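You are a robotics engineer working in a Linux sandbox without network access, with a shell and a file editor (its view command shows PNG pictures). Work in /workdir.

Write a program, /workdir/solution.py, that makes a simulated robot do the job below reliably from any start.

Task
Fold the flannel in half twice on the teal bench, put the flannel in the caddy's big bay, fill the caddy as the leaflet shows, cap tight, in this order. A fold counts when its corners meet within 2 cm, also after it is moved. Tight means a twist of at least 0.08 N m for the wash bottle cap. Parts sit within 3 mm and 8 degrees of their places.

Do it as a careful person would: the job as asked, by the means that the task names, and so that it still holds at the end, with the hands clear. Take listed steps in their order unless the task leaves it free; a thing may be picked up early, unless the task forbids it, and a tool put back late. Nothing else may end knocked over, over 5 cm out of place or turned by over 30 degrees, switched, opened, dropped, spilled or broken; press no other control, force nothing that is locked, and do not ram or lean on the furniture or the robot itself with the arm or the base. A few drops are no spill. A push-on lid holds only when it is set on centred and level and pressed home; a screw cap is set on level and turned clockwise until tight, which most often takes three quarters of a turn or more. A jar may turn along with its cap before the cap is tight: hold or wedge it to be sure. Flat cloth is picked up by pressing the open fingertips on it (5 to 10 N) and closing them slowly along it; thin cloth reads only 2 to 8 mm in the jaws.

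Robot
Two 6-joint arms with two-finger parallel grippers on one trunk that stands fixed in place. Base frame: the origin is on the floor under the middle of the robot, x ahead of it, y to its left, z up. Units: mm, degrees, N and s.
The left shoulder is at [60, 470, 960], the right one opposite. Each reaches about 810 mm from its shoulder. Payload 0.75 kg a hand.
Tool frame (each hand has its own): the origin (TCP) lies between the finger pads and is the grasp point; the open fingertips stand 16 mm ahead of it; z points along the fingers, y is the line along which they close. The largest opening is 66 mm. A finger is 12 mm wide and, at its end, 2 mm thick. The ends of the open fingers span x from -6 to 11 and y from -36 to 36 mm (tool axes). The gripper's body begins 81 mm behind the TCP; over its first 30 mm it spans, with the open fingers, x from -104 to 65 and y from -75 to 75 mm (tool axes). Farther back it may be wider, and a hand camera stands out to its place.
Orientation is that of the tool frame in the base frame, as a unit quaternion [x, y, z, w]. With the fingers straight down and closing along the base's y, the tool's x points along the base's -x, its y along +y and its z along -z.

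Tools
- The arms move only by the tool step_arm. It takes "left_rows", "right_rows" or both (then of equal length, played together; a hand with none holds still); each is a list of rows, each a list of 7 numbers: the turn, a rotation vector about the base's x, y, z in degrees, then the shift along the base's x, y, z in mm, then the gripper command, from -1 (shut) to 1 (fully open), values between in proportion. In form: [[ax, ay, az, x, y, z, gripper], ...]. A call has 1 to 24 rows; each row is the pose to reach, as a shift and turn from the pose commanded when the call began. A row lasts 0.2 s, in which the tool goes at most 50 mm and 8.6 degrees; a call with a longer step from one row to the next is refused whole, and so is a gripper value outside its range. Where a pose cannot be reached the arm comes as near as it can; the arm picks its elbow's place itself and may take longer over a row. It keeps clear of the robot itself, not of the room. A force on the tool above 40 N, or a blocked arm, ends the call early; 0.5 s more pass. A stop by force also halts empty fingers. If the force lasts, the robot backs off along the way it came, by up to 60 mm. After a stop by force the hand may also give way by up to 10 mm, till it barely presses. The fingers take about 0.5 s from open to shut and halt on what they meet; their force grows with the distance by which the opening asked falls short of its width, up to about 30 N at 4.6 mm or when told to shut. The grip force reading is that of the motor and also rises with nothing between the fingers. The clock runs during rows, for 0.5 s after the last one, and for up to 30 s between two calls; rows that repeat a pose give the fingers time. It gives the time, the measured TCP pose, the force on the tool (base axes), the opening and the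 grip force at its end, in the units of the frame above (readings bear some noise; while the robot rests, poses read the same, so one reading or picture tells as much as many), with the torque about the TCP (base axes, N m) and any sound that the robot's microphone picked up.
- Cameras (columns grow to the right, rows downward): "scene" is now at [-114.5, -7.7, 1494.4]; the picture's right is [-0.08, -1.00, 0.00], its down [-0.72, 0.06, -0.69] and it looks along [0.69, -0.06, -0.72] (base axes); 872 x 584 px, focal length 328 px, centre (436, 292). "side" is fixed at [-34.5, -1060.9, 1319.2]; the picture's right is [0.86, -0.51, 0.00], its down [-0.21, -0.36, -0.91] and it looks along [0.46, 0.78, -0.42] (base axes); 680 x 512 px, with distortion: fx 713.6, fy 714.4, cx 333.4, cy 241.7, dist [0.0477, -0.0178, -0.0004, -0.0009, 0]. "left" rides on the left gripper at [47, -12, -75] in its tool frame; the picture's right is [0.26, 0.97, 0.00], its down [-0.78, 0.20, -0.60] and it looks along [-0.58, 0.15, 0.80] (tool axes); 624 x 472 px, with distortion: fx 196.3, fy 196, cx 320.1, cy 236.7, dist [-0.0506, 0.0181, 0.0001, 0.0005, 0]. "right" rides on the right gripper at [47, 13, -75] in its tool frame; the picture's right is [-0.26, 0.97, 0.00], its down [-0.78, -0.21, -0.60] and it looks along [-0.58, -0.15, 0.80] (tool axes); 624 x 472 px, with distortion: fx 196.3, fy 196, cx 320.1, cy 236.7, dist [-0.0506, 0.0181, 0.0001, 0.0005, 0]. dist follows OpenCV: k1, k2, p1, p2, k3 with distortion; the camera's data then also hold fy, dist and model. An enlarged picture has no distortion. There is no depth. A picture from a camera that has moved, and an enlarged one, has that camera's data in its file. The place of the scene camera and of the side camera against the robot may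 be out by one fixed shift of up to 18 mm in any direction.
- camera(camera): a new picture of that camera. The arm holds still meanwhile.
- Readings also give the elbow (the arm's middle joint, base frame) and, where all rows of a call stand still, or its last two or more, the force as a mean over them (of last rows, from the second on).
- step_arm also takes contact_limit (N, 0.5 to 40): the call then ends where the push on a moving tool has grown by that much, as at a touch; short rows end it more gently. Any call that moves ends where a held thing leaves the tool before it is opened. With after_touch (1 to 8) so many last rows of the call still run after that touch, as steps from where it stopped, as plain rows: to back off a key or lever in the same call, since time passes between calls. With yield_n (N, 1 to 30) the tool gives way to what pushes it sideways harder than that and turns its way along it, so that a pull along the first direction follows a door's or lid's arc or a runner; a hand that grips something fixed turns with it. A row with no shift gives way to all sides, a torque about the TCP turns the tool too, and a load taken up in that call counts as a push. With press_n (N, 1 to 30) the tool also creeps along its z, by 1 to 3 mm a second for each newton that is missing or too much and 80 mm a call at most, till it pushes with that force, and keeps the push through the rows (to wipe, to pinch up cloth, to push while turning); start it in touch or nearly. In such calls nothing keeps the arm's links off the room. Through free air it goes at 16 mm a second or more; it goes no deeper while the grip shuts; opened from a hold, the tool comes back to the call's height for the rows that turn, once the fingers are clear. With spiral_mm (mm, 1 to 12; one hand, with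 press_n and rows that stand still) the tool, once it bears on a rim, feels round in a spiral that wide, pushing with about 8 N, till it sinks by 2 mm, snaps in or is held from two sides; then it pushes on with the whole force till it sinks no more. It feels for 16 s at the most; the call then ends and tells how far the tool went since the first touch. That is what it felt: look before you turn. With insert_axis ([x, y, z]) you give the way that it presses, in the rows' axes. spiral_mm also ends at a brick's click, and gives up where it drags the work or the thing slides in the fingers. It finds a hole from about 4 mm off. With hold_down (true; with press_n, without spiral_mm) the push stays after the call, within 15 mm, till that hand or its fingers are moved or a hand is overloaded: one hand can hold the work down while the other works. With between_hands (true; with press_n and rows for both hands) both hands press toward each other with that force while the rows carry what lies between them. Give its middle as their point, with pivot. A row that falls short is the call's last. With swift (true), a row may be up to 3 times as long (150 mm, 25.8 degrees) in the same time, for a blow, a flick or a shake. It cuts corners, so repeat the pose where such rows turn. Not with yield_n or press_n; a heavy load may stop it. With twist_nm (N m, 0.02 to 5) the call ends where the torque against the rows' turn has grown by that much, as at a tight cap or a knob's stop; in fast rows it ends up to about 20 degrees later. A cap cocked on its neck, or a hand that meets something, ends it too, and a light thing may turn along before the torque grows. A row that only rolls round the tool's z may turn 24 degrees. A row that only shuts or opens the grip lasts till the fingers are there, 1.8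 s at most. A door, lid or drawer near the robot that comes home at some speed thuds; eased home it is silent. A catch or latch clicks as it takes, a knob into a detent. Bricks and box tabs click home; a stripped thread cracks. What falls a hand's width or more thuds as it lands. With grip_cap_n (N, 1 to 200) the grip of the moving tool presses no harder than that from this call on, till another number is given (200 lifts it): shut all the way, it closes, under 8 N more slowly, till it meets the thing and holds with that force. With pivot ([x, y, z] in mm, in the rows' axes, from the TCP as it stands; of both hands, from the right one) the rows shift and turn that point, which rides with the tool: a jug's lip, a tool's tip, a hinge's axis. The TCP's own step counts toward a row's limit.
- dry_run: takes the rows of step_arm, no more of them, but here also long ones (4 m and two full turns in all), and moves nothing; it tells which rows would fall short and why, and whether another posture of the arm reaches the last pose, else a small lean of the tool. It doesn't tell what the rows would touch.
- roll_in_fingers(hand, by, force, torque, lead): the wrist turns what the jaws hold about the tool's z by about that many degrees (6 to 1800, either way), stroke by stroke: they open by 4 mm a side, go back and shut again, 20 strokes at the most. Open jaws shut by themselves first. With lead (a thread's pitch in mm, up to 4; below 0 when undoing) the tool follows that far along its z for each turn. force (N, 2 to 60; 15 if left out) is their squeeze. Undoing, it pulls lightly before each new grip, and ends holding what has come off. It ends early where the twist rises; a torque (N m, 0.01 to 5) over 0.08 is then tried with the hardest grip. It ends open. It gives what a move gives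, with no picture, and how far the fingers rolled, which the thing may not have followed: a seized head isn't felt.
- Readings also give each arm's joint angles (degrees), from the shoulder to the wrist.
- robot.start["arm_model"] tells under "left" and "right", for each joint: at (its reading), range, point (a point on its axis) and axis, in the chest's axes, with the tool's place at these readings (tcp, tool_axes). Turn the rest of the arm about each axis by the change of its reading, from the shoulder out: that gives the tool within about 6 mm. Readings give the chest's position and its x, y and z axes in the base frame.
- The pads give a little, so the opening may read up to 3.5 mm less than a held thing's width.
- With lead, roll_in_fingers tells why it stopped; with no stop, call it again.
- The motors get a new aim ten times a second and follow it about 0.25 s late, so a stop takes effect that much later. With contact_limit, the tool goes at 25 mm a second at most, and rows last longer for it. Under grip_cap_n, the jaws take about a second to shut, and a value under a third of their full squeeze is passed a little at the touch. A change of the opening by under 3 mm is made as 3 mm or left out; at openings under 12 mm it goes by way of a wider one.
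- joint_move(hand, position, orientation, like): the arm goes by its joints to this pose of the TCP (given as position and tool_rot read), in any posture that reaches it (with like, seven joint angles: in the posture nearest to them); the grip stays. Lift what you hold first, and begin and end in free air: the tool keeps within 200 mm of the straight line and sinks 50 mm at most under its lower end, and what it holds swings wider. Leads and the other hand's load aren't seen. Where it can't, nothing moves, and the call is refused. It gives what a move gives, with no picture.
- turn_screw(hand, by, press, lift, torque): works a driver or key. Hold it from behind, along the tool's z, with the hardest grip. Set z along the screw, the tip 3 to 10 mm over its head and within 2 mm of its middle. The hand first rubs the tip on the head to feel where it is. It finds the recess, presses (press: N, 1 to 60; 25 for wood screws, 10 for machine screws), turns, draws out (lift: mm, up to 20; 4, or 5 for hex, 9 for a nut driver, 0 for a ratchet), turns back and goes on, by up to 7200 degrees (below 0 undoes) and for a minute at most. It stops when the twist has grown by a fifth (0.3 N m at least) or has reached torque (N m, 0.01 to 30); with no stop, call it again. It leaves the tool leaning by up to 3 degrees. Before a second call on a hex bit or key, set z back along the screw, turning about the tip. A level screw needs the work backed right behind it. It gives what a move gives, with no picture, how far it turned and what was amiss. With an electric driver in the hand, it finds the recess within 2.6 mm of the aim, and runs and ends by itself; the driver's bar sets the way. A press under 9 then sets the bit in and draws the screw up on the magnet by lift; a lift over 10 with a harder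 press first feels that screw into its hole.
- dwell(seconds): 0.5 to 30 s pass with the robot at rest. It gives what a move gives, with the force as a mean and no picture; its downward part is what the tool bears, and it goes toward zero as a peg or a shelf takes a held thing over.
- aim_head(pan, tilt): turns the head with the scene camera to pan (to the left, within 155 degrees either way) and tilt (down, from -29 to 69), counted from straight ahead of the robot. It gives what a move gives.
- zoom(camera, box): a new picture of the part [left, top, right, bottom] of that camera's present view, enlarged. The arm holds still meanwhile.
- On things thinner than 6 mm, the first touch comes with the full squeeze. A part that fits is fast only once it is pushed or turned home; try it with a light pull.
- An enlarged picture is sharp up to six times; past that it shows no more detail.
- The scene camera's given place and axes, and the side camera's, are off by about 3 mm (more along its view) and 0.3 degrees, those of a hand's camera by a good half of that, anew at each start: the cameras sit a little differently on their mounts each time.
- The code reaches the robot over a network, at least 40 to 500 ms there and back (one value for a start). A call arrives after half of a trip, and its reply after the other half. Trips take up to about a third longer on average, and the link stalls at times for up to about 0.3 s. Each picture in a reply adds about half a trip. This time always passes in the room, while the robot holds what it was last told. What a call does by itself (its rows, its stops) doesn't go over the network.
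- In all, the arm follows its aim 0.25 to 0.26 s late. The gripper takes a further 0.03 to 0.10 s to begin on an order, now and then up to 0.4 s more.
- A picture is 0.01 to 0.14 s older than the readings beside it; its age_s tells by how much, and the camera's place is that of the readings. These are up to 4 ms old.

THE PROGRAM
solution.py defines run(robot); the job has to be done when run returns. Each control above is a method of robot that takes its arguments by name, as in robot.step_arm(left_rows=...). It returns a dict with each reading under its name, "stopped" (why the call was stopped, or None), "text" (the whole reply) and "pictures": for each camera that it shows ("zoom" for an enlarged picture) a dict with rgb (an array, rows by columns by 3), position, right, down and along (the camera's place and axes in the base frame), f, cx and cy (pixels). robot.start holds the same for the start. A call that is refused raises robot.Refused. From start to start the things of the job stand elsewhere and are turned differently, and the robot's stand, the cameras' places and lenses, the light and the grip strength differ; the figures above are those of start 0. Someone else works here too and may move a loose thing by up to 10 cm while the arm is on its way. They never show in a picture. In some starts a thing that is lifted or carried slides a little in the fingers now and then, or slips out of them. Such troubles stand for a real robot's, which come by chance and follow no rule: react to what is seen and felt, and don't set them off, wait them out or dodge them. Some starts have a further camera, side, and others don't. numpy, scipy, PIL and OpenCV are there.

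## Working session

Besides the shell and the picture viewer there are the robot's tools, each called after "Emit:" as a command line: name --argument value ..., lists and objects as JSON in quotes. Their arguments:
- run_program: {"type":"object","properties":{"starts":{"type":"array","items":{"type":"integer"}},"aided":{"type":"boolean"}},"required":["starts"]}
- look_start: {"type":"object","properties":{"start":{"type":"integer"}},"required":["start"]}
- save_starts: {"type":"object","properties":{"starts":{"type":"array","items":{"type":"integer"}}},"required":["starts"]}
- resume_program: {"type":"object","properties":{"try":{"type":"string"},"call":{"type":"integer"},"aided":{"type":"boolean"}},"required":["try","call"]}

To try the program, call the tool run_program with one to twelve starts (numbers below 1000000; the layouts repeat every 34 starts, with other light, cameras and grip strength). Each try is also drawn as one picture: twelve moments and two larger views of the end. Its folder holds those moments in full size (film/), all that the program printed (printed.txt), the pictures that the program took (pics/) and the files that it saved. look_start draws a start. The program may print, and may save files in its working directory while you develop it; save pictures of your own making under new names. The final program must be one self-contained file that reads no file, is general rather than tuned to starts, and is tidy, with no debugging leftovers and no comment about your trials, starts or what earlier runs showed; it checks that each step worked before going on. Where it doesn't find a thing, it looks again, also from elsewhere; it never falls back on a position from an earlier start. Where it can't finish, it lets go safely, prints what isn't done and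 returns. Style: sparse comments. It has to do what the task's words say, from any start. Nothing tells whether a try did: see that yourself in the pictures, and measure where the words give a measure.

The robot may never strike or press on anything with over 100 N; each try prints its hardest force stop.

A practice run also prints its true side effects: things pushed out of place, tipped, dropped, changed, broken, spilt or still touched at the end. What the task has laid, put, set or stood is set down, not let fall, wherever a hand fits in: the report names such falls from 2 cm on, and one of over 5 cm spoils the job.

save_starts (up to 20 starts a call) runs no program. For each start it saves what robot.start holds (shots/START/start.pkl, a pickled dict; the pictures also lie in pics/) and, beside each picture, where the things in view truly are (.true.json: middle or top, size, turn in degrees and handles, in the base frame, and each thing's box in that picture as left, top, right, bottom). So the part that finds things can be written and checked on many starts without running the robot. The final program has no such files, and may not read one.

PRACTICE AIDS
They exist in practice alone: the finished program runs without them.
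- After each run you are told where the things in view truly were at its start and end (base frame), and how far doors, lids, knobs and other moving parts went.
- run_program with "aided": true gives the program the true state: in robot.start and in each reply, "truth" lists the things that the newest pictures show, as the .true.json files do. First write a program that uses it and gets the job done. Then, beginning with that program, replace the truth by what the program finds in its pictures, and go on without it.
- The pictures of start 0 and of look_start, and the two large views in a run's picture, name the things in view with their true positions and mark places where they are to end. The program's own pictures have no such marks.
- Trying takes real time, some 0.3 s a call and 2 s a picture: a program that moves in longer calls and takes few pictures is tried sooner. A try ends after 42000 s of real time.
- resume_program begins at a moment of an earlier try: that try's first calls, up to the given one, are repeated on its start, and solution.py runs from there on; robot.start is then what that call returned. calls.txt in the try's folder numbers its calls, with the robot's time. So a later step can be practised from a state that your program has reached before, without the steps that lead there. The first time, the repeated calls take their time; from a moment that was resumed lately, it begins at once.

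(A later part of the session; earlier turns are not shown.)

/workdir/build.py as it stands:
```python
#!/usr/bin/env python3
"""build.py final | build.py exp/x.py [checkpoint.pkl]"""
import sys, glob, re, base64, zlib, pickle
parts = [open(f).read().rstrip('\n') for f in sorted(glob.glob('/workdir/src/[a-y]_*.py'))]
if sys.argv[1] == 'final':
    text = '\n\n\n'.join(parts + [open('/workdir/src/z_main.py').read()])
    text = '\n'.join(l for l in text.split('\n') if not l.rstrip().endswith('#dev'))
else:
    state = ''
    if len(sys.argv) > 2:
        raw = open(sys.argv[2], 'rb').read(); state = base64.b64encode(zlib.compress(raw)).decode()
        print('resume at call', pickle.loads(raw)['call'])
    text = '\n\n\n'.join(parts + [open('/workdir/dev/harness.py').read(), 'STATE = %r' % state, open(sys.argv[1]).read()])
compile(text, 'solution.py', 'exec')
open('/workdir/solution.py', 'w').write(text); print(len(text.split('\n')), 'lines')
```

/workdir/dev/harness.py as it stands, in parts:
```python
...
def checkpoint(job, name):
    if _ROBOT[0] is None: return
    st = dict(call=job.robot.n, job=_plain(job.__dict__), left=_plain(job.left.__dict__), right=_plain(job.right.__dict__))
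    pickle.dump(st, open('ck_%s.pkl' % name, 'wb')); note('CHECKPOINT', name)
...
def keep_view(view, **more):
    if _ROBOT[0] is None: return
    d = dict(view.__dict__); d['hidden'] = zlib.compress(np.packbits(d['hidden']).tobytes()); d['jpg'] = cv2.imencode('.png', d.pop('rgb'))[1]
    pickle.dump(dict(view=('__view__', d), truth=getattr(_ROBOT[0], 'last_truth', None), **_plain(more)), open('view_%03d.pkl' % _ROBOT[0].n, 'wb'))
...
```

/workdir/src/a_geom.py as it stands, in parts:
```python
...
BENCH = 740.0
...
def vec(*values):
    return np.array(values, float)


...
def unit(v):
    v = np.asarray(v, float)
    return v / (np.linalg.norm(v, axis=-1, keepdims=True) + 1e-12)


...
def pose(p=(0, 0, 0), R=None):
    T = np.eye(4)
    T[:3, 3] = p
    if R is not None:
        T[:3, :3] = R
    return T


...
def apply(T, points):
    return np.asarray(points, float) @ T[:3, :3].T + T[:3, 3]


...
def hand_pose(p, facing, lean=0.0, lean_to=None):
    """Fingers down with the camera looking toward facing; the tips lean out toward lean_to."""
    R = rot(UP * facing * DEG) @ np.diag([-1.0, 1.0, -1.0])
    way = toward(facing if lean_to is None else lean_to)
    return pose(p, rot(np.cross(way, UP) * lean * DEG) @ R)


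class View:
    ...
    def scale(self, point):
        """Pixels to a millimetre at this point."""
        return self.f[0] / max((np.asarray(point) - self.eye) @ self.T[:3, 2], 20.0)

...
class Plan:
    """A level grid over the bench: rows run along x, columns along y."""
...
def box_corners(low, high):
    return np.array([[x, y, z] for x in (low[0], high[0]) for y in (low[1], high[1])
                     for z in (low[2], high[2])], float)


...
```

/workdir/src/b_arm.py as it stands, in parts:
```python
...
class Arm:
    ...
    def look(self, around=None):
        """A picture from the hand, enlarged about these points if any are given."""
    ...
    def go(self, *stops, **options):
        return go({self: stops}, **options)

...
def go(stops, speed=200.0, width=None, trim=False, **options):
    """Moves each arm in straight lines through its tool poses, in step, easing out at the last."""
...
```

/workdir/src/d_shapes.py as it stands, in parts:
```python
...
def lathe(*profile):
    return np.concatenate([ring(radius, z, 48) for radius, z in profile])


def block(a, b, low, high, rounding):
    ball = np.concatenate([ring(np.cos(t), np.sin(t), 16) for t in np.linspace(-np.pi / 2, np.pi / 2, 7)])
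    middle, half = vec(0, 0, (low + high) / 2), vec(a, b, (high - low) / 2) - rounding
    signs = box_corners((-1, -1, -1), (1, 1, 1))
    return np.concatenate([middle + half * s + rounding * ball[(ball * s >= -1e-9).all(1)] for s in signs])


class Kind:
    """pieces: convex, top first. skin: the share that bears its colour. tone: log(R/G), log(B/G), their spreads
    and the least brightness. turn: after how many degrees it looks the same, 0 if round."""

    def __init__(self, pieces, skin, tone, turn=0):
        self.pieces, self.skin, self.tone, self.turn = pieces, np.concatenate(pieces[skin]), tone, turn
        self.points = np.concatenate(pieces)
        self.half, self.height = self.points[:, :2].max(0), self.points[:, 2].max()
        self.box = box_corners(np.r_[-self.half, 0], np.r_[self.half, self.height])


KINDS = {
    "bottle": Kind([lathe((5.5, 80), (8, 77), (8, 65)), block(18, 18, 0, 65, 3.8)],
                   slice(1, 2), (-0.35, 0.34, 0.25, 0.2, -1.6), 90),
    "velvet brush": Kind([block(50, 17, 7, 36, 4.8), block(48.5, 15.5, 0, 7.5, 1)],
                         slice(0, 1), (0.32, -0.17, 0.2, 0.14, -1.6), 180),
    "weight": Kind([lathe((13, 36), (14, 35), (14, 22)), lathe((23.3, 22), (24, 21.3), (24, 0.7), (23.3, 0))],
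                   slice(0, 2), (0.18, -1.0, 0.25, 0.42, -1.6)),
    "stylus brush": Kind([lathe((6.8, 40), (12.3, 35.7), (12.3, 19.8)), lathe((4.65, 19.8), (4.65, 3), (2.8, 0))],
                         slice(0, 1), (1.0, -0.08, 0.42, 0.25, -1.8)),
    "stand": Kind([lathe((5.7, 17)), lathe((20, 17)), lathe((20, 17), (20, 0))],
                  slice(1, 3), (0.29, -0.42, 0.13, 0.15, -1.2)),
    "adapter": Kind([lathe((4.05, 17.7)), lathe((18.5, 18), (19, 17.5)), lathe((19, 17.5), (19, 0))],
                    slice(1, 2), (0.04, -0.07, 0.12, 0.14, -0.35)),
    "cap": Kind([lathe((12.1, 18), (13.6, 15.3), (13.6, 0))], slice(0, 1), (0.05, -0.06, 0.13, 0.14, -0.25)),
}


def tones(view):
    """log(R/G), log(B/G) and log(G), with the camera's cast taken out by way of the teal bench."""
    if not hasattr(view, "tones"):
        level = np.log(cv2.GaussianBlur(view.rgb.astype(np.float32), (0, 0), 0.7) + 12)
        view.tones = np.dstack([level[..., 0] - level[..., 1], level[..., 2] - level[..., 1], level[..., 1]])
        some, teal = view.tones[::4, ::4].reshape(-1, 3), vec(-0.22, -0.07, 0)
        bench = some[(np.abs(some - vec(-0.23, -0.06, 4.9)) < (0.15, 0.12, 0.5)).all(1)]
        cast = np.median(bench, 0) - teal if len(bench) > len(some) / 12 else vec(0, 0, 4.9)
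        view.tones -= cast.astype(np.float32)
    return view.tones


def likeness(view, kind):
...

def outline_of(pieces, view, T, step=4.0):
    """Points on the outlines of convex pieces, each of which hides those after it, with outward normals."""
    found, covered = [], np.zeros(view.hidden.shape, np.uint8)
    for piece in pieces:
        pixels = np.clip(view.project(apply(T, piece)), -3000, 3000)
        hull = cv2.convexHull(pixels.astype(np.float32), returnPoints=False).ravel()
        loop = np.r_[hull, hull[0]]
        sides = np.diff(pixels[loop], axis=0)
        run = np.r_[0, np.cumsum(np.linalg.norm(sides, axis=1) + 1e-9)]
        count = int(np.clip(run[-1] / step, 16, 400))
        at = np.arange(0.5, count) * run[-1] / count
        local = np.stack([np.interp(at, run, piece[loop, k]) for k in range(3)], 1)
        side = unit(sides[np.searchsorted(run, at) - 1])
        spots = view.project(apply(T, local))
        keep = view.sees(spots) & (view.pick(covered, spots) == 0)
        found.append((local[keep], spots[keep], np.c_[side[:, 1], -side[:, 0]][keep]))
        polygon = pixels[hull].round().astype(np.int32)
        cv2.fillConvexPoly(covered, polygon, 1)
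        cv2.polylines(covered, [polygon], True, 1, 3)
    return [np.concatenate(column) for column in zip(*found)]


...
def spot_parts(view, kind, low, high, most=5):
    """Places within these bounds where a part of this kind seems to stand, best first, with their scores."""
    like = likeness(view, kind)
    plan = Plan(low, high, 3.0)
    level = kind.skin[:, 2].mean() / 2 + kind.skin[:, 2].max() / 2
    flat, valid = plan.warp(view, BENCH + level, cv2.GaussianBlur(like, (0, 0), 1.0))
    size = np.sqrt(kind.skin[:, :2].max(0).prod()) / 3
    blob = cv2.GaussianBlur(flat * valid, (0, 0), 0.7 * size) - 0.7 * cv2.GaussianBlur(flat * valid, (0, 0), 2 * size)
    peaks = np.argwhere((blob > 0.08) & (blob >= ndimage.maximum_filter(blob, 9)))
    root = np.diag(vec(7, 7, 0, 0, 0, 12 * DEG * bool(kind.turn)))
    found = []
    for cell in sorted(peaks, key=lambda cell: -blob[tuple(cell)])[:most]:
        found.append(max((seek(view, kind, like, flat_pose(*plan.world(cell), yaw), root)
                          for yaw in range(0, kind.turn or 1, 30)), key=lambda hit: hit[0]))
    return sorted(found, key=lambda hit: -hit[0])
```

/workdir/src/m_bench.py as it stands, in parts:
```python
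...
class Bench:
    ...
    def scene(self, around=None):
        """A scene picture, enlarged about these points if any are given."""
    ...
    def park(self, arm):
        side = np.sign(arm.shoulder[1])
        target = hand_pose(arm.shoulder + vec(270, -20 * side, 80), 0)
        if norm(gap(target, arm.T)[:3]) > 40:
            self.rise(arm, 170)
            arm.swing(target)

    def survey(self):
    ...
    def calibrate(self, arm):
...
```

View /workdir/tmp/a.png

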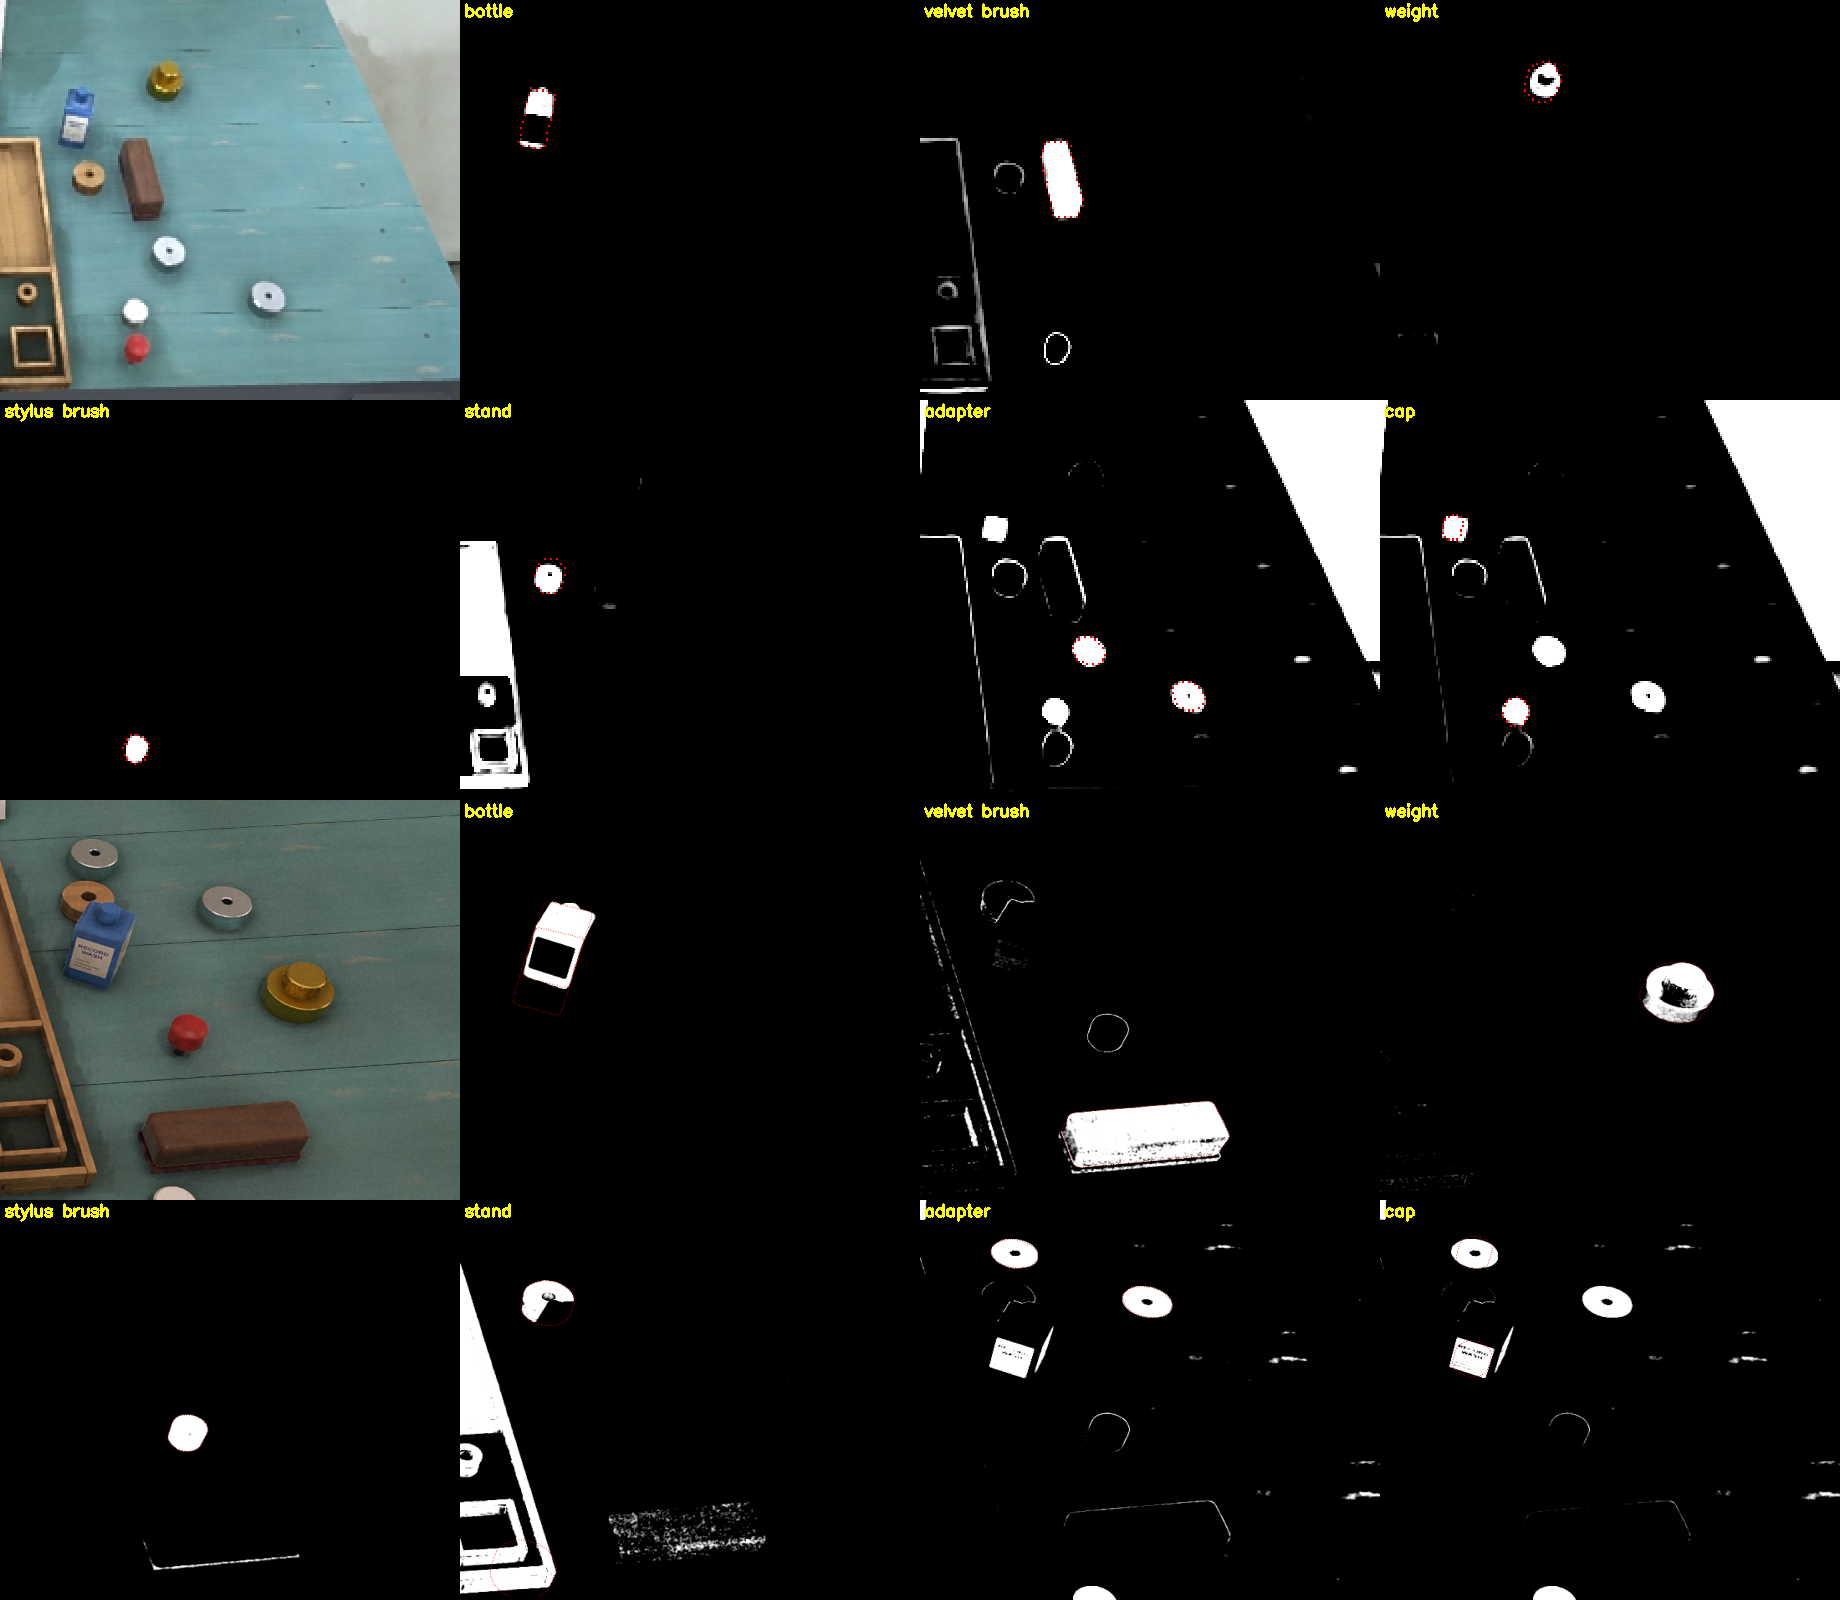

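```bash
cd /workdir && python3 - <<'E'
s=open('src/d_shapes.py').read()
a=s.index('class Kind'); b=s.index('def outline_of')
s=s[:a]+'''class Kind:
    """pieces: convex, top first. skin: those that bear its colour. colour: the bounds of its hue, strength and
    brightness (see tones). turn: after how many degrees it looks the same, 0 if round. label: a gap in the colour."""

    def __init__(self, pieces, skin, colour, turn=0, label=0):
        self.pieces, self.skin, self.colour = pieces, np.concatenate(pieces[skin]), colour
        self.turn, self.label = turn, label
        self.points = np.concatenate(pieces)
        self.half, self.height = self.points[:, :2].max(0), self.points[:, 2].max()
        self.box = box_corners(np.r_[-self.half, 0], np.r_[self.half, self.height])


KINDS = {
    "bottle": Kind([lathe((5.5, 80), (8, 77), (8, 65)), block(18, 18, 0, 65, 3.8)],
                   slice(1, 2), ((70, 145), (0.2, 2), (-2, 1)), 90, 40),
    "velvet brush": Kind([block(50, 17, 7, 36, 4.8), block(48.5, 15.5, 0, 7.5, 1)],
                         slice(0, 2), ((-36, 14), (0.28, 1.05), (-2, 0.15)), 180),
    "weight": Kind([lathe((13, 36), (14, 35), (14, 22)), lathe((23.3, 22), (24, 21.3), (24, 0.7), (23.3, 0))],
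                   slice(0, 2), ((-105, -48), (0.4, 4), (-2, 1))),
    "stylus brush": Kind([lathe((6.8, 40), (12.3, 35.7), (12.3, 19.8)), lathe((4.65, 19.8), (4.65, 3), (2.8, 0))],
                         slice(0, 1), ((-13, 16), (0.68, 4), (-2, 1))),
    "stand": Kind([lathe((5.7, 17)), lathe((20, 17)), lathe((20, 17), (20, 0))],
                  slice(1, 3), ((-50, -24), (0.32, 1.1), (-1.5, 1)), label=14),
    "adapter": Kind([lathe((4.05, 17.7)), lathe((18.5, 18), (19, 17.5)), lathe((19, 17.5), (19, 0))],
                    slice(1, 2), ((-40, 40), (0.14, 0.4), (-0.35, 2))),
    "cap": Kind([lathe((12.1, 18), (13.6, 15.3), (13.6, 0))], slice(0, 1), ((-40, 40), (0.13, 0.4), (-0.4, 2))),
}


def tones(view):
    """Each pixel against the teal bench: the direction and the size of its change in log(R/G) and log(B/G),
    and its change in log(G)."""
    if not hasattr(view, "tones"):
        level = np.log(cv2.GaussianBlur(view.rgb.astype(np.float32), (0, 0), 0.7) + 12)
        t = np.dstack([level[..., 0] - level[..., 1], level[..., 2] - level[..., 1], level[..., 1]])
        some, teal = t[::4, ::4].reshape(-1, 3), vec(-0.22, -0.07, 4.9)
        bench = some[(np.abs(some - teal) < (0.15, 0.12, 0.5)).all(1)]
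        t -= (np.median(bench, 0) if len(bench) > len(some) / 12 else teal).astype(np.float32)
        view.tones = np.degrees(np.arctan2(t[..., 1], t[..., 0])), np.hypot(t[..., 0], t[..., 1]), t[..., 2]
    return view.tones


def coloured(view, colour):
    like = (~view.hidden).astype(np.float32)
    for value, (low, high), edge in zip(tones(view), colour, (6, 0.06, 0.2)):
        like *= np.clip(np.minimum(value - low, high - value) / edge + 0.5, 0, 1)
    return like


def closed(mask, radius):
    pad = int(radius) + 2
    grown = cv2.distanceTransform(np.pad(~mask, pad, constant_values=True).astype(np.uint8), cv2.DIST_L2, 5) <= radius
    return cv2.distanceTransform(grown.astype(np.uint8), cv2.DIST_L2, 5)[pad:-pad, pad:-pad] > radius


def likeness(view, kind, near):
    like = coloured(view, kind.colour)
    if kind.label:
        like = np.maximum(like, closed(cv2.blur(like, (3, 3)) > 0.5, kind.label / 2 * view.scale(near)) & ~view.hidden)
    return like


'''+s[b:]
s=s.replace('''    like = likeness(view, kind)
    plan = Plan(low, high, 3.0)
    level = kind.skin[:, 2].mean() / 2 + kind.skin[:, 2].max() / 2
''','''    like = likeness(view, kind, np.r_[np.add(low, high)[:2] / 2, BENCH])
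    plan = Plan(low, high, 3.0)
    level = (kind.skin[:, 2].min() + kind.skin[:, 2].max()) / 2
''')
open('src/d_shapes.py','w').write(s)
E
python3 dev/p6.py | cut -c1-190
```

```text
 0 0.92 |bo 0.56   1  -3 (0.45) |ve 0.90   2   0 (0.16) |we 0.69   2 (0.00) |st 0.78   2 (0.00) |st 0.85  -1 (0.00) |ad 0.92   3 0.90   4 (0.48) |ca 0.77   1 (0.45)
 1 0.83 |bo 0.05  36 -30 (0.00) |ve 0.78   2  -1 (0.18) |we 0.54   1 (0.00) |st 0.69   2 (0.00) |st 0.75   2 (0.00) |ad 0.59   1 0.58 160 (0.51) |ca 0.78 373 (0.53)
 2 0.90 |bo 0.53   3  -4 (0.51) |ve 0.89   2   1 (0.22) |we 0.63   0 (0.00) |st 0.89   3 (0.00) |st 0.89   0 (0.00) |ad 0.91   1 0.88   2 (0.46) |ca 0.62   2 (0.45)
 3 0.93 |bo 0.52   3   1 (0.24) |ve 0.83   3  -0 (0.17) |we 0.68   5 (0.00) |st 0.64   4 (0.00) |st 0.74   2 (0.00) |ad 0.88   8 0.86   2 (0.67) |ca 0.78   2 (0.73)
 4 0.82 |bo 0.64   1  -2 (0.00) |ve 0.88   4   0 (0.24) |we 0.64   3 (0.00) |st 0.82   2 (0.00) |st 0.91   2 (0.00) |ad 0.88   2 0.84   4 (0.55) |ca 0.83   1 (0.74)
 5 0.73 |bo 0.27  12   9 (0.21) |ve 0.88   3  -1 (0.24) |we 0.76   2 (0.00) |st 0.81   3 (0.00) |st 0.95  -1 (0.00) |ad 0.90   3 0.87   5 (0.48) |ca 0.71   1 (0.63)
 6 0.79 |bo 0.42   3 -10 (0.31) |ve 0.84   2   1 (0.28) |we 0.55   2 (0.00) |st 0.75   2 (0.00) |st 0.77   2 (0.68) |ad 0.86   7 0.75   2 (0.65) |ca 0.85   1 (0.46)
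 7 0.81 |bo 0.64   0  -0 (0.00) |ve 0.76   2   0 (0.18) |we 0.56   1 (0.00) |st 0.79   3 (0.00) |st 0.85   1 (0.00) |ad 0.87   4 0.79   2 (0.61) |ca 0.84   2 (0.37)
 8 0.75 |bo 0.71   1  -0 (0.00) |ve 0.81   2  -0 (0.23) |we 0.52   1 (0.00) |st 0.65   2 (0.00) |st 0.84   1 (0.00) |ad 0.89   3 0.44 176 (0.42) |ca 0.46 184 (0.43)
 9 0.86 |bo 0.51   1  -1 (0.00) |ve 0.84   1   0 (0.21) |we 0.57   1 (0.00) |st 0.84   2 (0.00) |st 0.82   2 (0.00) |ad 0.84   2 0.77   2 (0.37) |ca 0.75 582 (0.58)
10 0.82 |bo 0.54   2   1 (0.00) |ve 0.89   3   0 (0.28) |we 0.62   1 (0.00) |st (0.00) |st 0.81   3 (0.00) |ad 0.82   5 0.79   4 (0.66) |ca 0.66 267 (0.62)
11 0.89 |bo 0.50   4  -6 (0.28) |ve 0.81   3  -1 (0.50) |we 0.48   3 (0.00) |st 0.62   2 (0.00) |st 0.68 222 (0.64) |ad 0.66   4 0.57   4 (0.40) |ca 0.71 226 (0.68)
12 0.82 |bo 0.60   1  -2 (0.00) |ve 0.86   2  -0 (0.17) |we 0.71   1 (0.00) |st 0.90   1 (0.00) |st 0.89   1 (0.00) |ad 0.90   2 0.61   5 (0.58) |ca 0.87   0 (0.71)
13 0.76 |bo 0.55   1  -2 (0.00) |ve 0.85   4  -0 (0.13) |we 0.73   2 (0.00) |st 0.72   3 (0.00) |st 0.86   2 (0.00) |ad 0.86   7 0.83   3 (0.51) |ca 0.80   5 (0.41)
14 0.71 |bo 0.30  42   6 (0.26) |ve 0.86   3   1 (0.20) |we 0.48   3 (0.00) |st 0.75   6 (0.00) |st 0.68   2 (0.00) |ad 0.83   2 0.79   5 (0.55) |ca 0.86   2 (0.77)
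15 0.84 |bo 0.56   2   2 (0.51) |ve 0.87   1   0 (0.16) |we 0.49   1 (0.00) |st 0.75   3 (0.00) |st 0.69   1 (0.00) |ad 0.65   4 0.59   2 (0.57) |ca 0.81   1 (0.43)
16 0.71 |bo 0.60   1  -4 (0.21) |ve 0.90   3   0 (0.17) |we 0.66   2 (0.00) |st 0.81   2 (0.00) |st 0.83   0 (0.00) |ad 0.91   5 0.89   2 (0.57) |ca 0.89   0 (0.00)
17 0.86 |bo 0.57   1  -1 (0.00) |ve 0.86   3  -0 (0.16) |we 0.61   1 (0.00) |st 0.85   2 (0.00) |st 0.80   1 (0.00) |ad 0.80   2 0.75   3 (0.48) |ca 0.90   1 (0.68)
18 0.91 |bo 0.18  16 -26 (0.16) |ve 0.80   4  -1 (0.47) |we 0.52   3 (0.00) |st 0.78   4 (0.00) |st 0.73   1 (0.40) |ad 0.85   6 0.77   5 (0.60) |ca 0.79   1 (0.55)
19 0.83 |bo 0.05  36  44 (0.00) |ve 0.88   4  -2 (0.19) |we 0.59   3 (0.00) |st 0.84   3 (0.00) |st 0.80   1 (0.00) |ad 0.88   5 0.85   4 (0.57) |ca 0.78   1 (0.50)
20 0.83 |bo 0.60   4   1 (0.30) |ve 0.84   3  -0 (0.21) |we 0.55   1 (0.00) |st 0.75   5 (0.00) |st 0.66   0 (0.00) |ad 0.91   2 0.57   5 (0.54) |ca 0.77   1 (0.46)
21 0.77 |bo 0.56   3  -3 (0.00) |ve 0.80   5  -0 (0.20) |we 0.46   2 (0.00) |st 0.62   7 (0.00) |st 0.84   1 (0.00) |ad 0.82   6 0.81   9 (0.60) |ca 0.76   2 (0.46)
22 0.81 |bo 0.52   0   2 (0.00) |ve 0.88   3  -1 (0.31) |we 0.58   3 (0.00) |st 0.86   3 (0.00) |st 0.80   0 (0.00) |ad 0.75   2 0.58 102 (0.54) |ca 0.53 375 (0.44)
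23 0.74 |bo 0.42   2  -3 (0.00) |ve 0.82   4   1 (0.25) |we 0.53   5 (0.00) |st 0.71   6 (0.00) |st 0.79   4 (0.00) |ad 0.85   7 0.85   6 (0.56) |ca 0.79   2 (0.58)
24 0.83 |bo 0.55   3   2 (0.55) |ve 0.81   4  -1 (0.21) |we 0.49   4 (0.00) |st 0.87   3 (0.00) |st 0.75   1 (0.00) |ad 0.80   4 0.75   3 (0.48) |ca 0.69   2 (0.00)
25 0.71 |bo 0.59   2  -8 (0.00) |ve 0.78   4   0 (0.21) |we 0.64   3 (0.00) |st 0.77   5 (0.00) |st 0.88  -1 (0.00) |ad 0.91   6 0.85   6 (0.55) |ca 0.84   1 (0.00)
26 0.84 |bo 0.57   0   0 (0.00) |ve 0.83   2  -1 (0.12) |we 0.54   1 (0.00) |st 0.86   1 (0.00) |st 0.84  -1 (0.00) |ad 0.81   1 0.81   3 (0.42) |ca 0.82   1 (0.40)
27 0.84 |bo 0.58   2  -2 (0.56) |ve 0.85   2  -0 (0.16) |we 0.60   1 (0.00) |st 0.81   2 (0.00) |st 0.84   1 (0.00) |ad 0.81   2 0.73   2 (0.45) |ca 0.69   1 (0.41)
28 0.74 |bo 0.57   1  -1 (0.00) |ve 0.78   3   1 (0.32) |we 0.62   1 (0.00) |st 0.77   4 (0.00) |st 0.85   1 (0.62) |ad 0.90   7 0.55 139 (0.36) |ca 0.62 330 (0.58)
29 0.81 |bo 0.61   1   2 (0.00) |ve 0.82   3  -2 (0.39) |we 0.69   1 (0.00) |st 0.39   5 (0.00) |st 0.56   3 (0.56) |ad 0.91   2 0.83   2 (0.54) |ca 0.85   2 (0.84)
30 0.88 |bo 0.54   1  -2 (0.00) |ve 0.86   2   0 (0.13) |we 0.74   1 (0.00) |st 0.85   1 (0.00) |st 0.92   0 (0.00) |ad 0.93   2 0.92   2 (0.53) |ca 0.72   0 (0.00)
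31 0.78 |bo 0.52   1  -4 (0.38) |ve 0.90   3  -1 (0.44) |we 0.71   1 (0.00) |st 0.85   2 (0.00) |st 0.88   2 (0.50) |ad 0.88   2 0.87   3 (0.57) |ca 0.87   0 (0.41)
32 0.88 |bo 0.36   6 -27 (0.25) |ve 0.90   2   1 (0.14) |we 0.73   4 (0.00) |st 0.81   4 (0.00) |st 0.86  -1 (0.00) |ad 0.93   4 0.84   2 (0.59) |ca 0.93   1 (0.43)
33 0.82 |bo 0.53   1   1 (0.00) |ve 0.78   3  -0 (0.16) |we 0.51   1 (0.00) |st 0.75   4 (0.00) |st 0.71   1 (0.00) |ad 0.81   5 0.70   4 (0.55) |ca 0.81   0 (0.33)
97.4151463508606
```

```bash
cd /workdir && cat > exp/cal.py <<'E'
def experiment(job):
    job.survey()
    for arm in (job.right, job.left):
        job.calibrate(arm); job.park(arm)
    checkpoint(job, 'cal')
    c = job.caddy[:3, 3]
    keep_view(job.scene(c + box_corners((-215, -480, 0), (300, -80, 40))), caddy=job.caddy, what='parts')
    keep_view(job.scene(c + box_corners((-215, 100, 0), (260, 560, 0))), caddy=job.caddy, what='cloth')
E
./build.py exp/cal.py
```

```text
1065 lines
```

Emit:
run_program --starts '[9,5,14,24,1,7]' --aided true

```text
start 9: the program ran to its end; ended at 56 s after 33 calls; force stops 0; side effects: none; picture: runs/028_start9/film.png
truly, at the start (base frame, mm): flannel middle [475.0, 216.0, 741.0], its own corners [[327.0, 381.0, 741.0], [310.0, 80.0, 741.0], [613.0, 57.0, 741.0], [630.0, 358.0, 743.0]], 100% lying open; teal bench top [570.0, 30.0, 740.0], turned -90.0 degrees; caddy's big bay top [501.0, -120.0, 748.0], turned -90.0 degrees; velvet record brush middle [295.0, -314.0, 758.0], turned -89.0 degrees; record wash bottle middle [475.0, -273.0, 780.0], turned -32.0 degrees; record weight middle [428.0, -413.0, 758.0], turned -83.0 degrees; spindle adapter middle [529.0, -392.0, 749.0], turned 111.0 degrees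; spindle adapter middle [599.0, -304.0, 749.0], turned 91.0 degrees; stylus brush middle [384.0, -315.0, 760.0], turned -133.0 degrees; wash bottle cap middle [245.0, -268.0, 749.0], turned -85.0 degrees; brush stand middle [545.0, -285.0, 749.0], turned 180.0 degrees; record care caddy middle [435.0, -120.0, 761.0], turned -90.0 degrees
truly, at the end (base frame, mm): flannel middle [475.0, 216.0, 741.0], its own corners [[327.0, 381.0, 741.0], [310.0, 80.0, 741.0], [613.0, 57.0, 741.0], [630.0, 358.0, 743.0]], 100% lying open; teal bench top [570.0, 30.0, 740.0], turned -90.0 degrees; caddy's big bay top [501.0, -120.0, 748.0], turned -90.0 degrees; velvet record brush middle [295.0, -314.0, 758.0], turned -89.0 degrees; record wash bottle middle [475.0, -273.0, 780.0], turned -32.0 degrees; record weight middle [428.0, -413.0, 758.0], turned -83.0 degrees; spindle adapter middle [529.0, -392.0, 749.0], turned 111.0 degrees; spindle adapter middle [599.0, -304.0, 749.0], turned 91.0 degrees; stylus brush middle [384.0, -315.0, 760.0], turned -133.0 degrees; wash bottle cap middle [245.0, -268.0, 749.0], turned -85.0 degrees; brush stand middle [545.0, -285.0, 749.0], turned 180.0 degrees; record care caddy middle [435.0, -120.0, 761.0], turned -90.0 degrees

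start 5: the program ran to its end; ended at 50 s after 34 calls; force stops 0; side effects: none; picture: runs/028_start5/film.png
truly, at the start (base frame, mm): flannel middle [511.0, 173.0, 741.0], its own corners [[325.0, 294.0, 741.0], [388.0, -1.0, 741.0], [686.0, 56.0, 741.0], [624.0, 352.0, 743.0]], 100% lying open; teal bench top [670.0, -20.0, 740.0], turned -90.0 degrees; caddy's big bay top [601.0, -170.0, 748.0], turned -90.0 degrees; velvet record brush middle [376.0, -417.0, 758.0], turned 109.0 degrees; record wash bottle middle [774.0, -379.0, 780.0], turned -127.0 degrees; record weight middle [617.0, -405.0, 758.0], turned -59.0 degrees; spindle adapter middle [705.0, -390.0, 749.0], turned -115.0 degrees; spindle adapter middle [484.0, -492.0, 749.0], turned -58.0 degrees; stylus brush middle [503.0, -429.0, 760.0], turned -48.0 degrees; wash bottle cap middle [541.0, -359.0, 749.0], turned -131.0 degrees; record care caddy middle [535.0, -170.0, 761.0], turned -90.0 degrees
truly, at the end (base frame, mm): flannel middle [511.0, 173.0, 741.0], its own corners [[325.0, 294.0, 741.0], [388.0, -1.0, 741.0], [686.0, 56.0, 741.0], [624.0, 352.0, 743.0]], 100% lying open; teal bench top [670.0, -20.0, 740.0], turned -90.0 degrees; caddy's big bay top [601.0, -170.0, 748.0], turned -90.0 degrees; velvet record brush middle [376.0, -417.0, 758.0], turned 109.0 degrees; record wash bottle middle [774.0, -379.0, 780.0], turned -127.0 degrees; record weight middle [617.0, -405.0, 758.0], turned -59.0 degrees; spindle adapter middle [705.0, -390.0, 749.0], turned -115.0 degrees; spindle adapter middle [484.0, -492.0, 749.0], turned -58.0 degrees; stylus brush middle [503.0, -429.0, 760.0], turned -48.0 degrees; wash bottle cap middle [541.0, -359.0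, 749.0], turned -131.0 degrees; brush stand middle [645.0, -335.0, 749.0], turned -180.0 degrees; record care caddy middle [535.0, -170.0, 761.0], turned -90.0 degrees

start 14: the program ran to its end; ended at 61 s after 33 calls; force stops 0; side effects: none; picture: runs/028_start14/film.png
truly, at the start (base frame, mm): flannel middle [460.0, 183.0, 741.0], its own corners [[253.0, 264.0, 741.0], [375.0, -12.0, 741.0], [655.0, 105.0, 744.0], [534.0, 381.0, 743.0]], 100% lying open; teal bench top [570.0, -20.0, 740.0], turned -90.0 degrees; caddy's big bay top [501.0, -170.0, 748.0], turned -90.0 degrees; velvet record brush middle [311.0, -475.0, 758.0], turned -177.0 degrees; record wash bottle middle [419.0, -541.0, 780.0], turned 42.0 degrees; record weight middle [484.0, -365.0, 758.0], turned -95.0 degrees; spindle adapter middle [546.0, -468.0, 749.0], turned 155.0 degrees; spindle adapter middle [284.0, -338.0, 749.0], turned -162.0 degrees; stylus brush middle [744.0, -343.0, 760.0], turned -31.0 degrees; wash bottle cap middle [661.0, -367.0, 749.0], turned 115.0 degrees; record care caddy middle [435.0, -170.0, 761.0], turned -90.0 degrees; brush stand middle [545.0, -335.0, 749.0], turned -180.0 degrees
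truly, at the end (base frame, mm): flannel middle [460.0, 183.0, 741.0], its own corners [[253.0, 264.0, 741.0], [375.0, -12.0, 741.0], [655.0, 105.0, 744.0], [534.0, 381.0, 743.0]], 100% lying open; teal bench top [570.0, -20.0, 740.0], turned -90.0 degrees; caddy's big bay top [501.0, -170.0, 748.0], turned -90.0 degrees; velvet record brush middle [311.0, -475.0, 758.0], turned -177.0 degrees; record wash bottle middle [419.0, -541.0, 780.0], turned 42.0 degrees; record weight middle [484.0, -365.0, 758.0], turned -95.0 degrees; spindle adapter middle [546.0, -468.0, 749.0], turned 155.0 degrees; spindle adapter middle [284.0, -338.0, 749.0], turned -162.0 degrees; stylus brush middle [744.0, -343.0, 760.0], turned -31.0 degrees; wash bottle cap middle [661.0, -367.0, 749.0], turned 115.0 degrees; brush stand middle [545.0, -335.0, 749.0], turned -180.0 degrees; record care caddy middle [435.0, -170.0, 761.0], turned -90.0 degrees

start 24: the program ran to its end; ended at 48 s after 33 calls; force stops 0; side effects: none; picture: runs/028_start24/film.png
truly, at the start (base frame, mm): flannel middle [406.0, 283.0, 741.0], its own corners [[210.0, 385.0, 741.0], [301.0, 98.0, 741.0], [592.0, 184.0, 741.0], [501.0, 472.0, 743.0]], 100% lying open; teal bench top [520.0, 80.0, 740.0], turned -90.0 degrees; caddy's big bay top [451.0, -70.0, 748.0], turned -90.0 degrees; velvet record brush middle [486.0, -302.0, 758.0], turned -178.0 degrees; record wash bottle middle [569.0, -226.0, 780.0], turned 74.0 degrees; record weight middle [655.0, -370.0, 758.0], turned -44.0 degrees; spindle adapter middle [381.0, -317.0, 749.0], turned 168.0 degrees; spindle adapter middle [318.0, -422.0, 749.0], turned -52.0 degrees; stylus brush middle [253.0, -250.0, 760.0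], turned -116.0 degrees; wash bottle cap middle [305.0, -262.0, 749.0], turned 152.0 degrees; record care caddy middle [385.0, -70.0, 761.0], turned -90.0 degrees; leaflet middle [716.0, 76.0, 873.0], turned -98.0 degrees; brush stand middle [495.0, -235.0, 749.0], turned 180.0 degrees
truly, at the end (base frame, mm): flannel middle [406.0, 283.0, 741.0], its own corners [[210.0, 385.0, 741.0], [301.0, 98.0, 741.0], [592.0, 184.0, 741.0], [501.0, 472.0, 743.0]], 100% lying open; teal bench top [520.0, 80.0, 740.0], turned -90.0 degrees; caddy's big bay top [451.0, -70.0, 748.0], turned -90.0 degrees; velvet record brush middle [486.0, -302.0, 758.0], turned -178.0 degrees; record wash bottle middle [569.0, -226.0, 780.0], turned 74.0 degrees; record weight middle [655.0, -370.0, 758.0], turned -44.0 degrees; spindle adapter middle [381.0, -317.0, 749.0], turned 168.0 degrees; spindle adapter middle [318.0, -422.0, 749.0], turned -52.0 degrees; stylus brush middle [253.0, -250.0, 760.0], turned -116.0 degrees; wash bottle cap middle [305.0, -262.0, 749.0], turned 152.0 degrees; brush stand middle [495.0, -235.0, 749.0], turned 180.0 degrees

start 1: the program ran to its end; ended at 55 s after 33 calls; force stops 0; side effects: none; picture: runs/028_start1/film.png
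truly, at the start (base frame, mm): flannel middle [464.0, 303.0, 741.0], its own corners [[309.0, 461.0, 741.0], [306.0, 159.0, 741.0], [610.0, 150.0, 741.0], [613.0, 453.0, 743.0]], 100% lying open; teal bench top [570.0, 130.0, 740.0], turned -90.0 degrees; caddy's big bay top [501.0, -20.0, 748.0], turned -90.0 degrees; velvet record brush middle [295.0, -239.0, 758.0], turned -92.0 degrees; record wash bottle middle [713.0, -272.0, 780.0], turned -80.0 degrees; record weight middle [364.0, -228.0, 758.0], turned 132.0 degrees; spindle adapter middle [444.0, -363.0, 749.0], turned 64.0 degrees; spindle adapter middle [470.0, -269.0, 749.0], turned 37.0 degrees; stylus brush middle [531.0, -256.0, 760.0], turned 161.0 degrees; wash bottle cap middle [359.0, -161.0, 749.0], turned -168.0 degrees; brush stand middle [545.0, -185.0, 749.0], turned 180.0 degrees; record care caddy middle [435.0, -20.0, 761.0], turned -90.0 degrees
truly, at the end (base frame, mm): flannel middle [464.0, 303.0, 741.0], its own corners [[309.0, 461.0, 741.0], [306.0, 159.0, 741.0], [610.0, 150.0, 741.0], [613.0, 453.0, 743.0]], 100% lying open; teal bench top [570.0, 130.0, 740.0], turned -90.0 degrees; caddy's big bay top [501.0, -20.0, 748.0], turned -90.0 degrees; velvet record brush middle [295.0, -239.0, 758.0], turned -92.0 degrees; record wash bottle middle [713.0, -272.0, 780.0], turned -80.0 degrees; record weight middle [364.0, -228.0, 758.0], turned 132.0 degrees; spindle adapter middle [444.0, -363.0, 749.0], turned 64.0 degrees; spindle adapter middle [470.0, -269.0, 749.0], turned 37.0 degrees; stylus brush middle [531.0, -256.0, 760.0], turned 161.0 degrees; wash bottle cap middle [359.0, -161.0, 749.0], turned -168.0 degrees

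start 7: the program ran to its end; ended at 48 s after 33 calls; force stops 0; side effects: none; picture: runs/028_start7/film.png
truly, at the start (base frame, mm): flannel middle [402.0, 266.0, 741.0], its own corners [[246.0, 423.0, 741.0], [245.0, 121.0, 741.0], [549.0, 115.0, 741.0], [549.0, 417.0, 743.0]], 100% lying open; teal bench top [520.0, 80.0, 740.0], turned -90.0 degrees; caddy's big bay top [451.0, -70.0, 748.0], turned -90.0 degrees; velvet record brush middle [242.0, -269.0, 758.0], turned -115.0 degrees; record wash bottle middle [383.0, -223.0, 780.0], turned -107.0 degrees; record weight middle [517.0, -308.0, 758.0], turned -141.0 degrees; spindle adapter middle [575.0, -392.0, 749.0], turned -51.0 degrees; spindle adapter middle [320.0, -273.0, 749.0], turned -163.0 degrees; stylus brush middle [401.0, -404.0, 760.0], turned 43.0 degrees; wash bottle cap middle [670.0, -215.0, 749.0], turned -3.0 degrees; brush stand middle [495.0, -235.0, 749.0], turned 180.0 degrees; record care caddy middle [385.0, -70.0, 761.0], turned -90.0 degrees
truly, at the end (base frame, mm): flannel middle [402.0, 266.0, 741.0], its own corners [[246.0, 423.0, 741.0], [245.0, 121.0, 741.0], [549.0, 115.0, 741.0], [549.0, 417.0, 743.0]], 100% lying open; teal bench top [520.0, 80.0, 740.0], turned -90.0 degrees; caddy's big bay top [451.0, -70.0, 748.0], turned -90.0 degrees; velvet record brush middle [242.0, -269.0, 758.0], turned -115.0 degrees; record wash bottle middle [383.0, -223.0, 780.0], turned -107.0 degrees; record weight middle [517.0, -308.0, 758.0], turned -141.0 degrees; spindle adapter middle [575.0, -392.0, 749.0], turned -51.0 degrees; spindle adapter middle [320.0, -273.0, 749.0], turned -163.0 degrees; stylus brush middle [401.0, -404.0, 760.0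], turned 43.0 degrees; wash bottle cap middle [670.0, -215.0, 749.0], turned -3.0 degrees; brush stand middle [495.0, -235.0, 749.0], turned 180.0 degrees
```

```bash
cd /workdir && grep -h -E "survey|sight" runs/028_start{9,14}/notes.txt | cut -c1-100; grep -h -c sight runs/028_*/notes.txt | tr '\n' ' '; cat > exp/p3.py <<'E'
def experiment(job):
    R = job.right; eye = job.scene().eye
    p = vec(420, -60, 960); d = unit(p - eye); z = unit(vec(.3, 1, -.4)); z = unit(z - d * (z @ d))
    for x in (np.cross(d, z), -d):
        T = pose(p, np.column_stack([x, np.cross(z, x), z]))
        R.go(T); keep_view(job.scene(apply(R.T, box_corners((-120, -90, -230), (90, 90, 25)))), tool=R.T)
        job.robot.camera(camera='side')
    job.park(R)
    R.go(hand_pose(vec(330, -470, 900), 0)); R.go(hand_pose(vec(330, -470, 900), 120, 0)); keep_view(R.look())
    R.go(hand_pose(vec(330, -250, 900), 150, 0)); keep_view(R.look())
E
./build.py exp/p3.py runs/028_start9/ck_cal.pkl
```

```text
[7 9s] survey 0.75 0.96 914 [ 433.55 -127.07  748.13] [-0.25  0.14 -0.01]
[9 14s] sight right 0.80 321 [ 0.   -4.9  -0.61 -1.48 -1.49  1.26]
[11 17s] sight right 0.90 626 [-2.36  1.32 -1.36  0.01 -0.24  0.01]
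[13 20s] sight right 0.98 451 [-0.36  1.83 -0.04 -0.13  0.11  0.22]
[15 24s] sight right 0.82 354 [-0.32 -0.1  -0.15 -0.07  0.01  0.01]
[17 27s] sight right 0.96 683 [-0.19  0.02 -0.49 -0.04  0.01  0.02]
[21 36s] sight left 0.78 376 [-4.95 -8.85  2.16 -2.8   0.61 -1.5 ]
[23 40s] sight left 0.82 172 [-1.46  3.24 -1.39 -0.14  0.22  0.12]
[25 43s] sight left 0.81 426 [ 1.55  0.62 -0.57  0.14  0.11  0.16]
[27 46s] sight left 0.75 266 [-0.85  0.92  0.05 -0.   -0.14  0.15]
[29 50s] sight left 0.93 489 [ 0.33  0.38 -0.21 -0.02  0.12 -0.05]
[7 10s] survey 0.72 0.94 1032 [ 428.6  -168.53  757.27] [ 0.13  0.23 -0.16]
[9 15s] sight right 0.85 485 [-9.41  4.93 -1.09  1.85  0.65 -3.56]
[11 19s] sight right 0.90 625 [-0.92 -0.12 -0.57  0.08 -0.09 -0.11]
[13 22s] sight right 0.97 430 [-0.1  -0.82  0.45 -0.2  -0.13 -0.1 ]
[15 26s] sight right 0.83 398 [-0.28  0.29 -0.19 -0.04  0.04  0.03]
[17 29s] sight right 0.97 629 [-0.02  0.23 -0.01 -0.03 -0.04 -0.03]
[21 39s] sight left 0.73 292 [-8.3  -3.24  1.24  1.54 -1.88 -0.56]
[23 43s] sight left 0.73 151 [-0.27  2.44 -1.19 -0.1  -0.37  0.17]
[25 47s] sight left 0.69 288 [-0.65  1.83 -0.89 -0.13  0.28  0.13]
[27 50s] sight left 0.71 267 [-1.37  1.16 -0.45  0.02 -0.24  0.02]
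[29 54s] sight left 0.84 355 [ 0.97 -0.28 -0.73  0.05 -0.23  0.08]
10 10 10 11 10 10 resume at call 31
1067 lines
```

Emit:
resume_program --try "028_start9" --call 31 --aided true

```text
start 9: the program ran to its end; ended at 82 s after 13 calls; force stops 0; side effects: none; picture: runs/029_start9/film.png
truly, at the start (base frame, mm): flannel middle [475.0, 216.0, 741.0], its own corners [[327.0, 381.0, 741.0], [310.0, 80.0, 741.0], [613.0, 57.0, 741.0], [630.0, 358.0, 743.0]], 100% lying open; teal bench top [570.0, 30.0, 740.0], turned -90.0 degrees; caddy's big bay top [501.0, -120.0, 748.0], turned -90.0 degrees; velvet record brush middle [295.0, -314.0, 758.0], turned -89.0 degrees; record wash bottle middle [475.0, -273.0, 780.0], turned -32.0 degrees; record weight middle [428.0, -413.0, 758.0], turned -83.0 degrees; spindle adapter middle [529.0, -392.0, 749.0], turned 111.0 degrees; spindle adapter middle [599.0, -304.0, 749.0], turned 91.0 degrees; stylus brush middle [384.0, -315.0, 760.0], turned -133.0 degrees; wash bottle cap middle [245.0, -268.0, 749.0], turned -85.0 degrees; brush stand middle [545.0, -285.0, 749.0], turned 180.0 degrees; record care caddy middle [435.0, -120.0, 761.0], turned -90.0 degrees
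truly, at the end (base frame, mm): flannel middle [475.0, 216.0, 741.0], its own corners [[327.0, 381.0, 741.0], [310.0, 80.0, 741.0], [613.0, 57.0, 741.0], [630.0, 358.0, 743.0]], 100% lying open; teal bench top [570.0, 30.0, 740.0], turned -90.0 degrees; caddy's big bay top [501.0, -120.0, 748.0], turned -90.0 degrees; velvet record brush middle [295.0, -314.0, 758.0], turned -89.0 degrees; record wash bottle middle [475.0, -273.0, 780.0], turned -32.0 degrees; record weight middle [428.0, -413.0, 758.0], turned -83.0 degrees; spindle adapter middle [529.0, -392.0, 749.0], turned 111.0 degrees; spindle adapter middle [599.0, -304.0, 749.0], turned 91.0 degrees; stylus brush middle [384.0, -315.0, 760.0], turned -133.0 degrees; wash bottle cap middle [245.0, -268.0, 749.0], turned -85.0 degrees; record care caddy middle [435.0, -120.0, 761.0], turned -90.0 degrees; brush stand middle [545.0, -285.0, 749.0], turned 180.0 degrees
```

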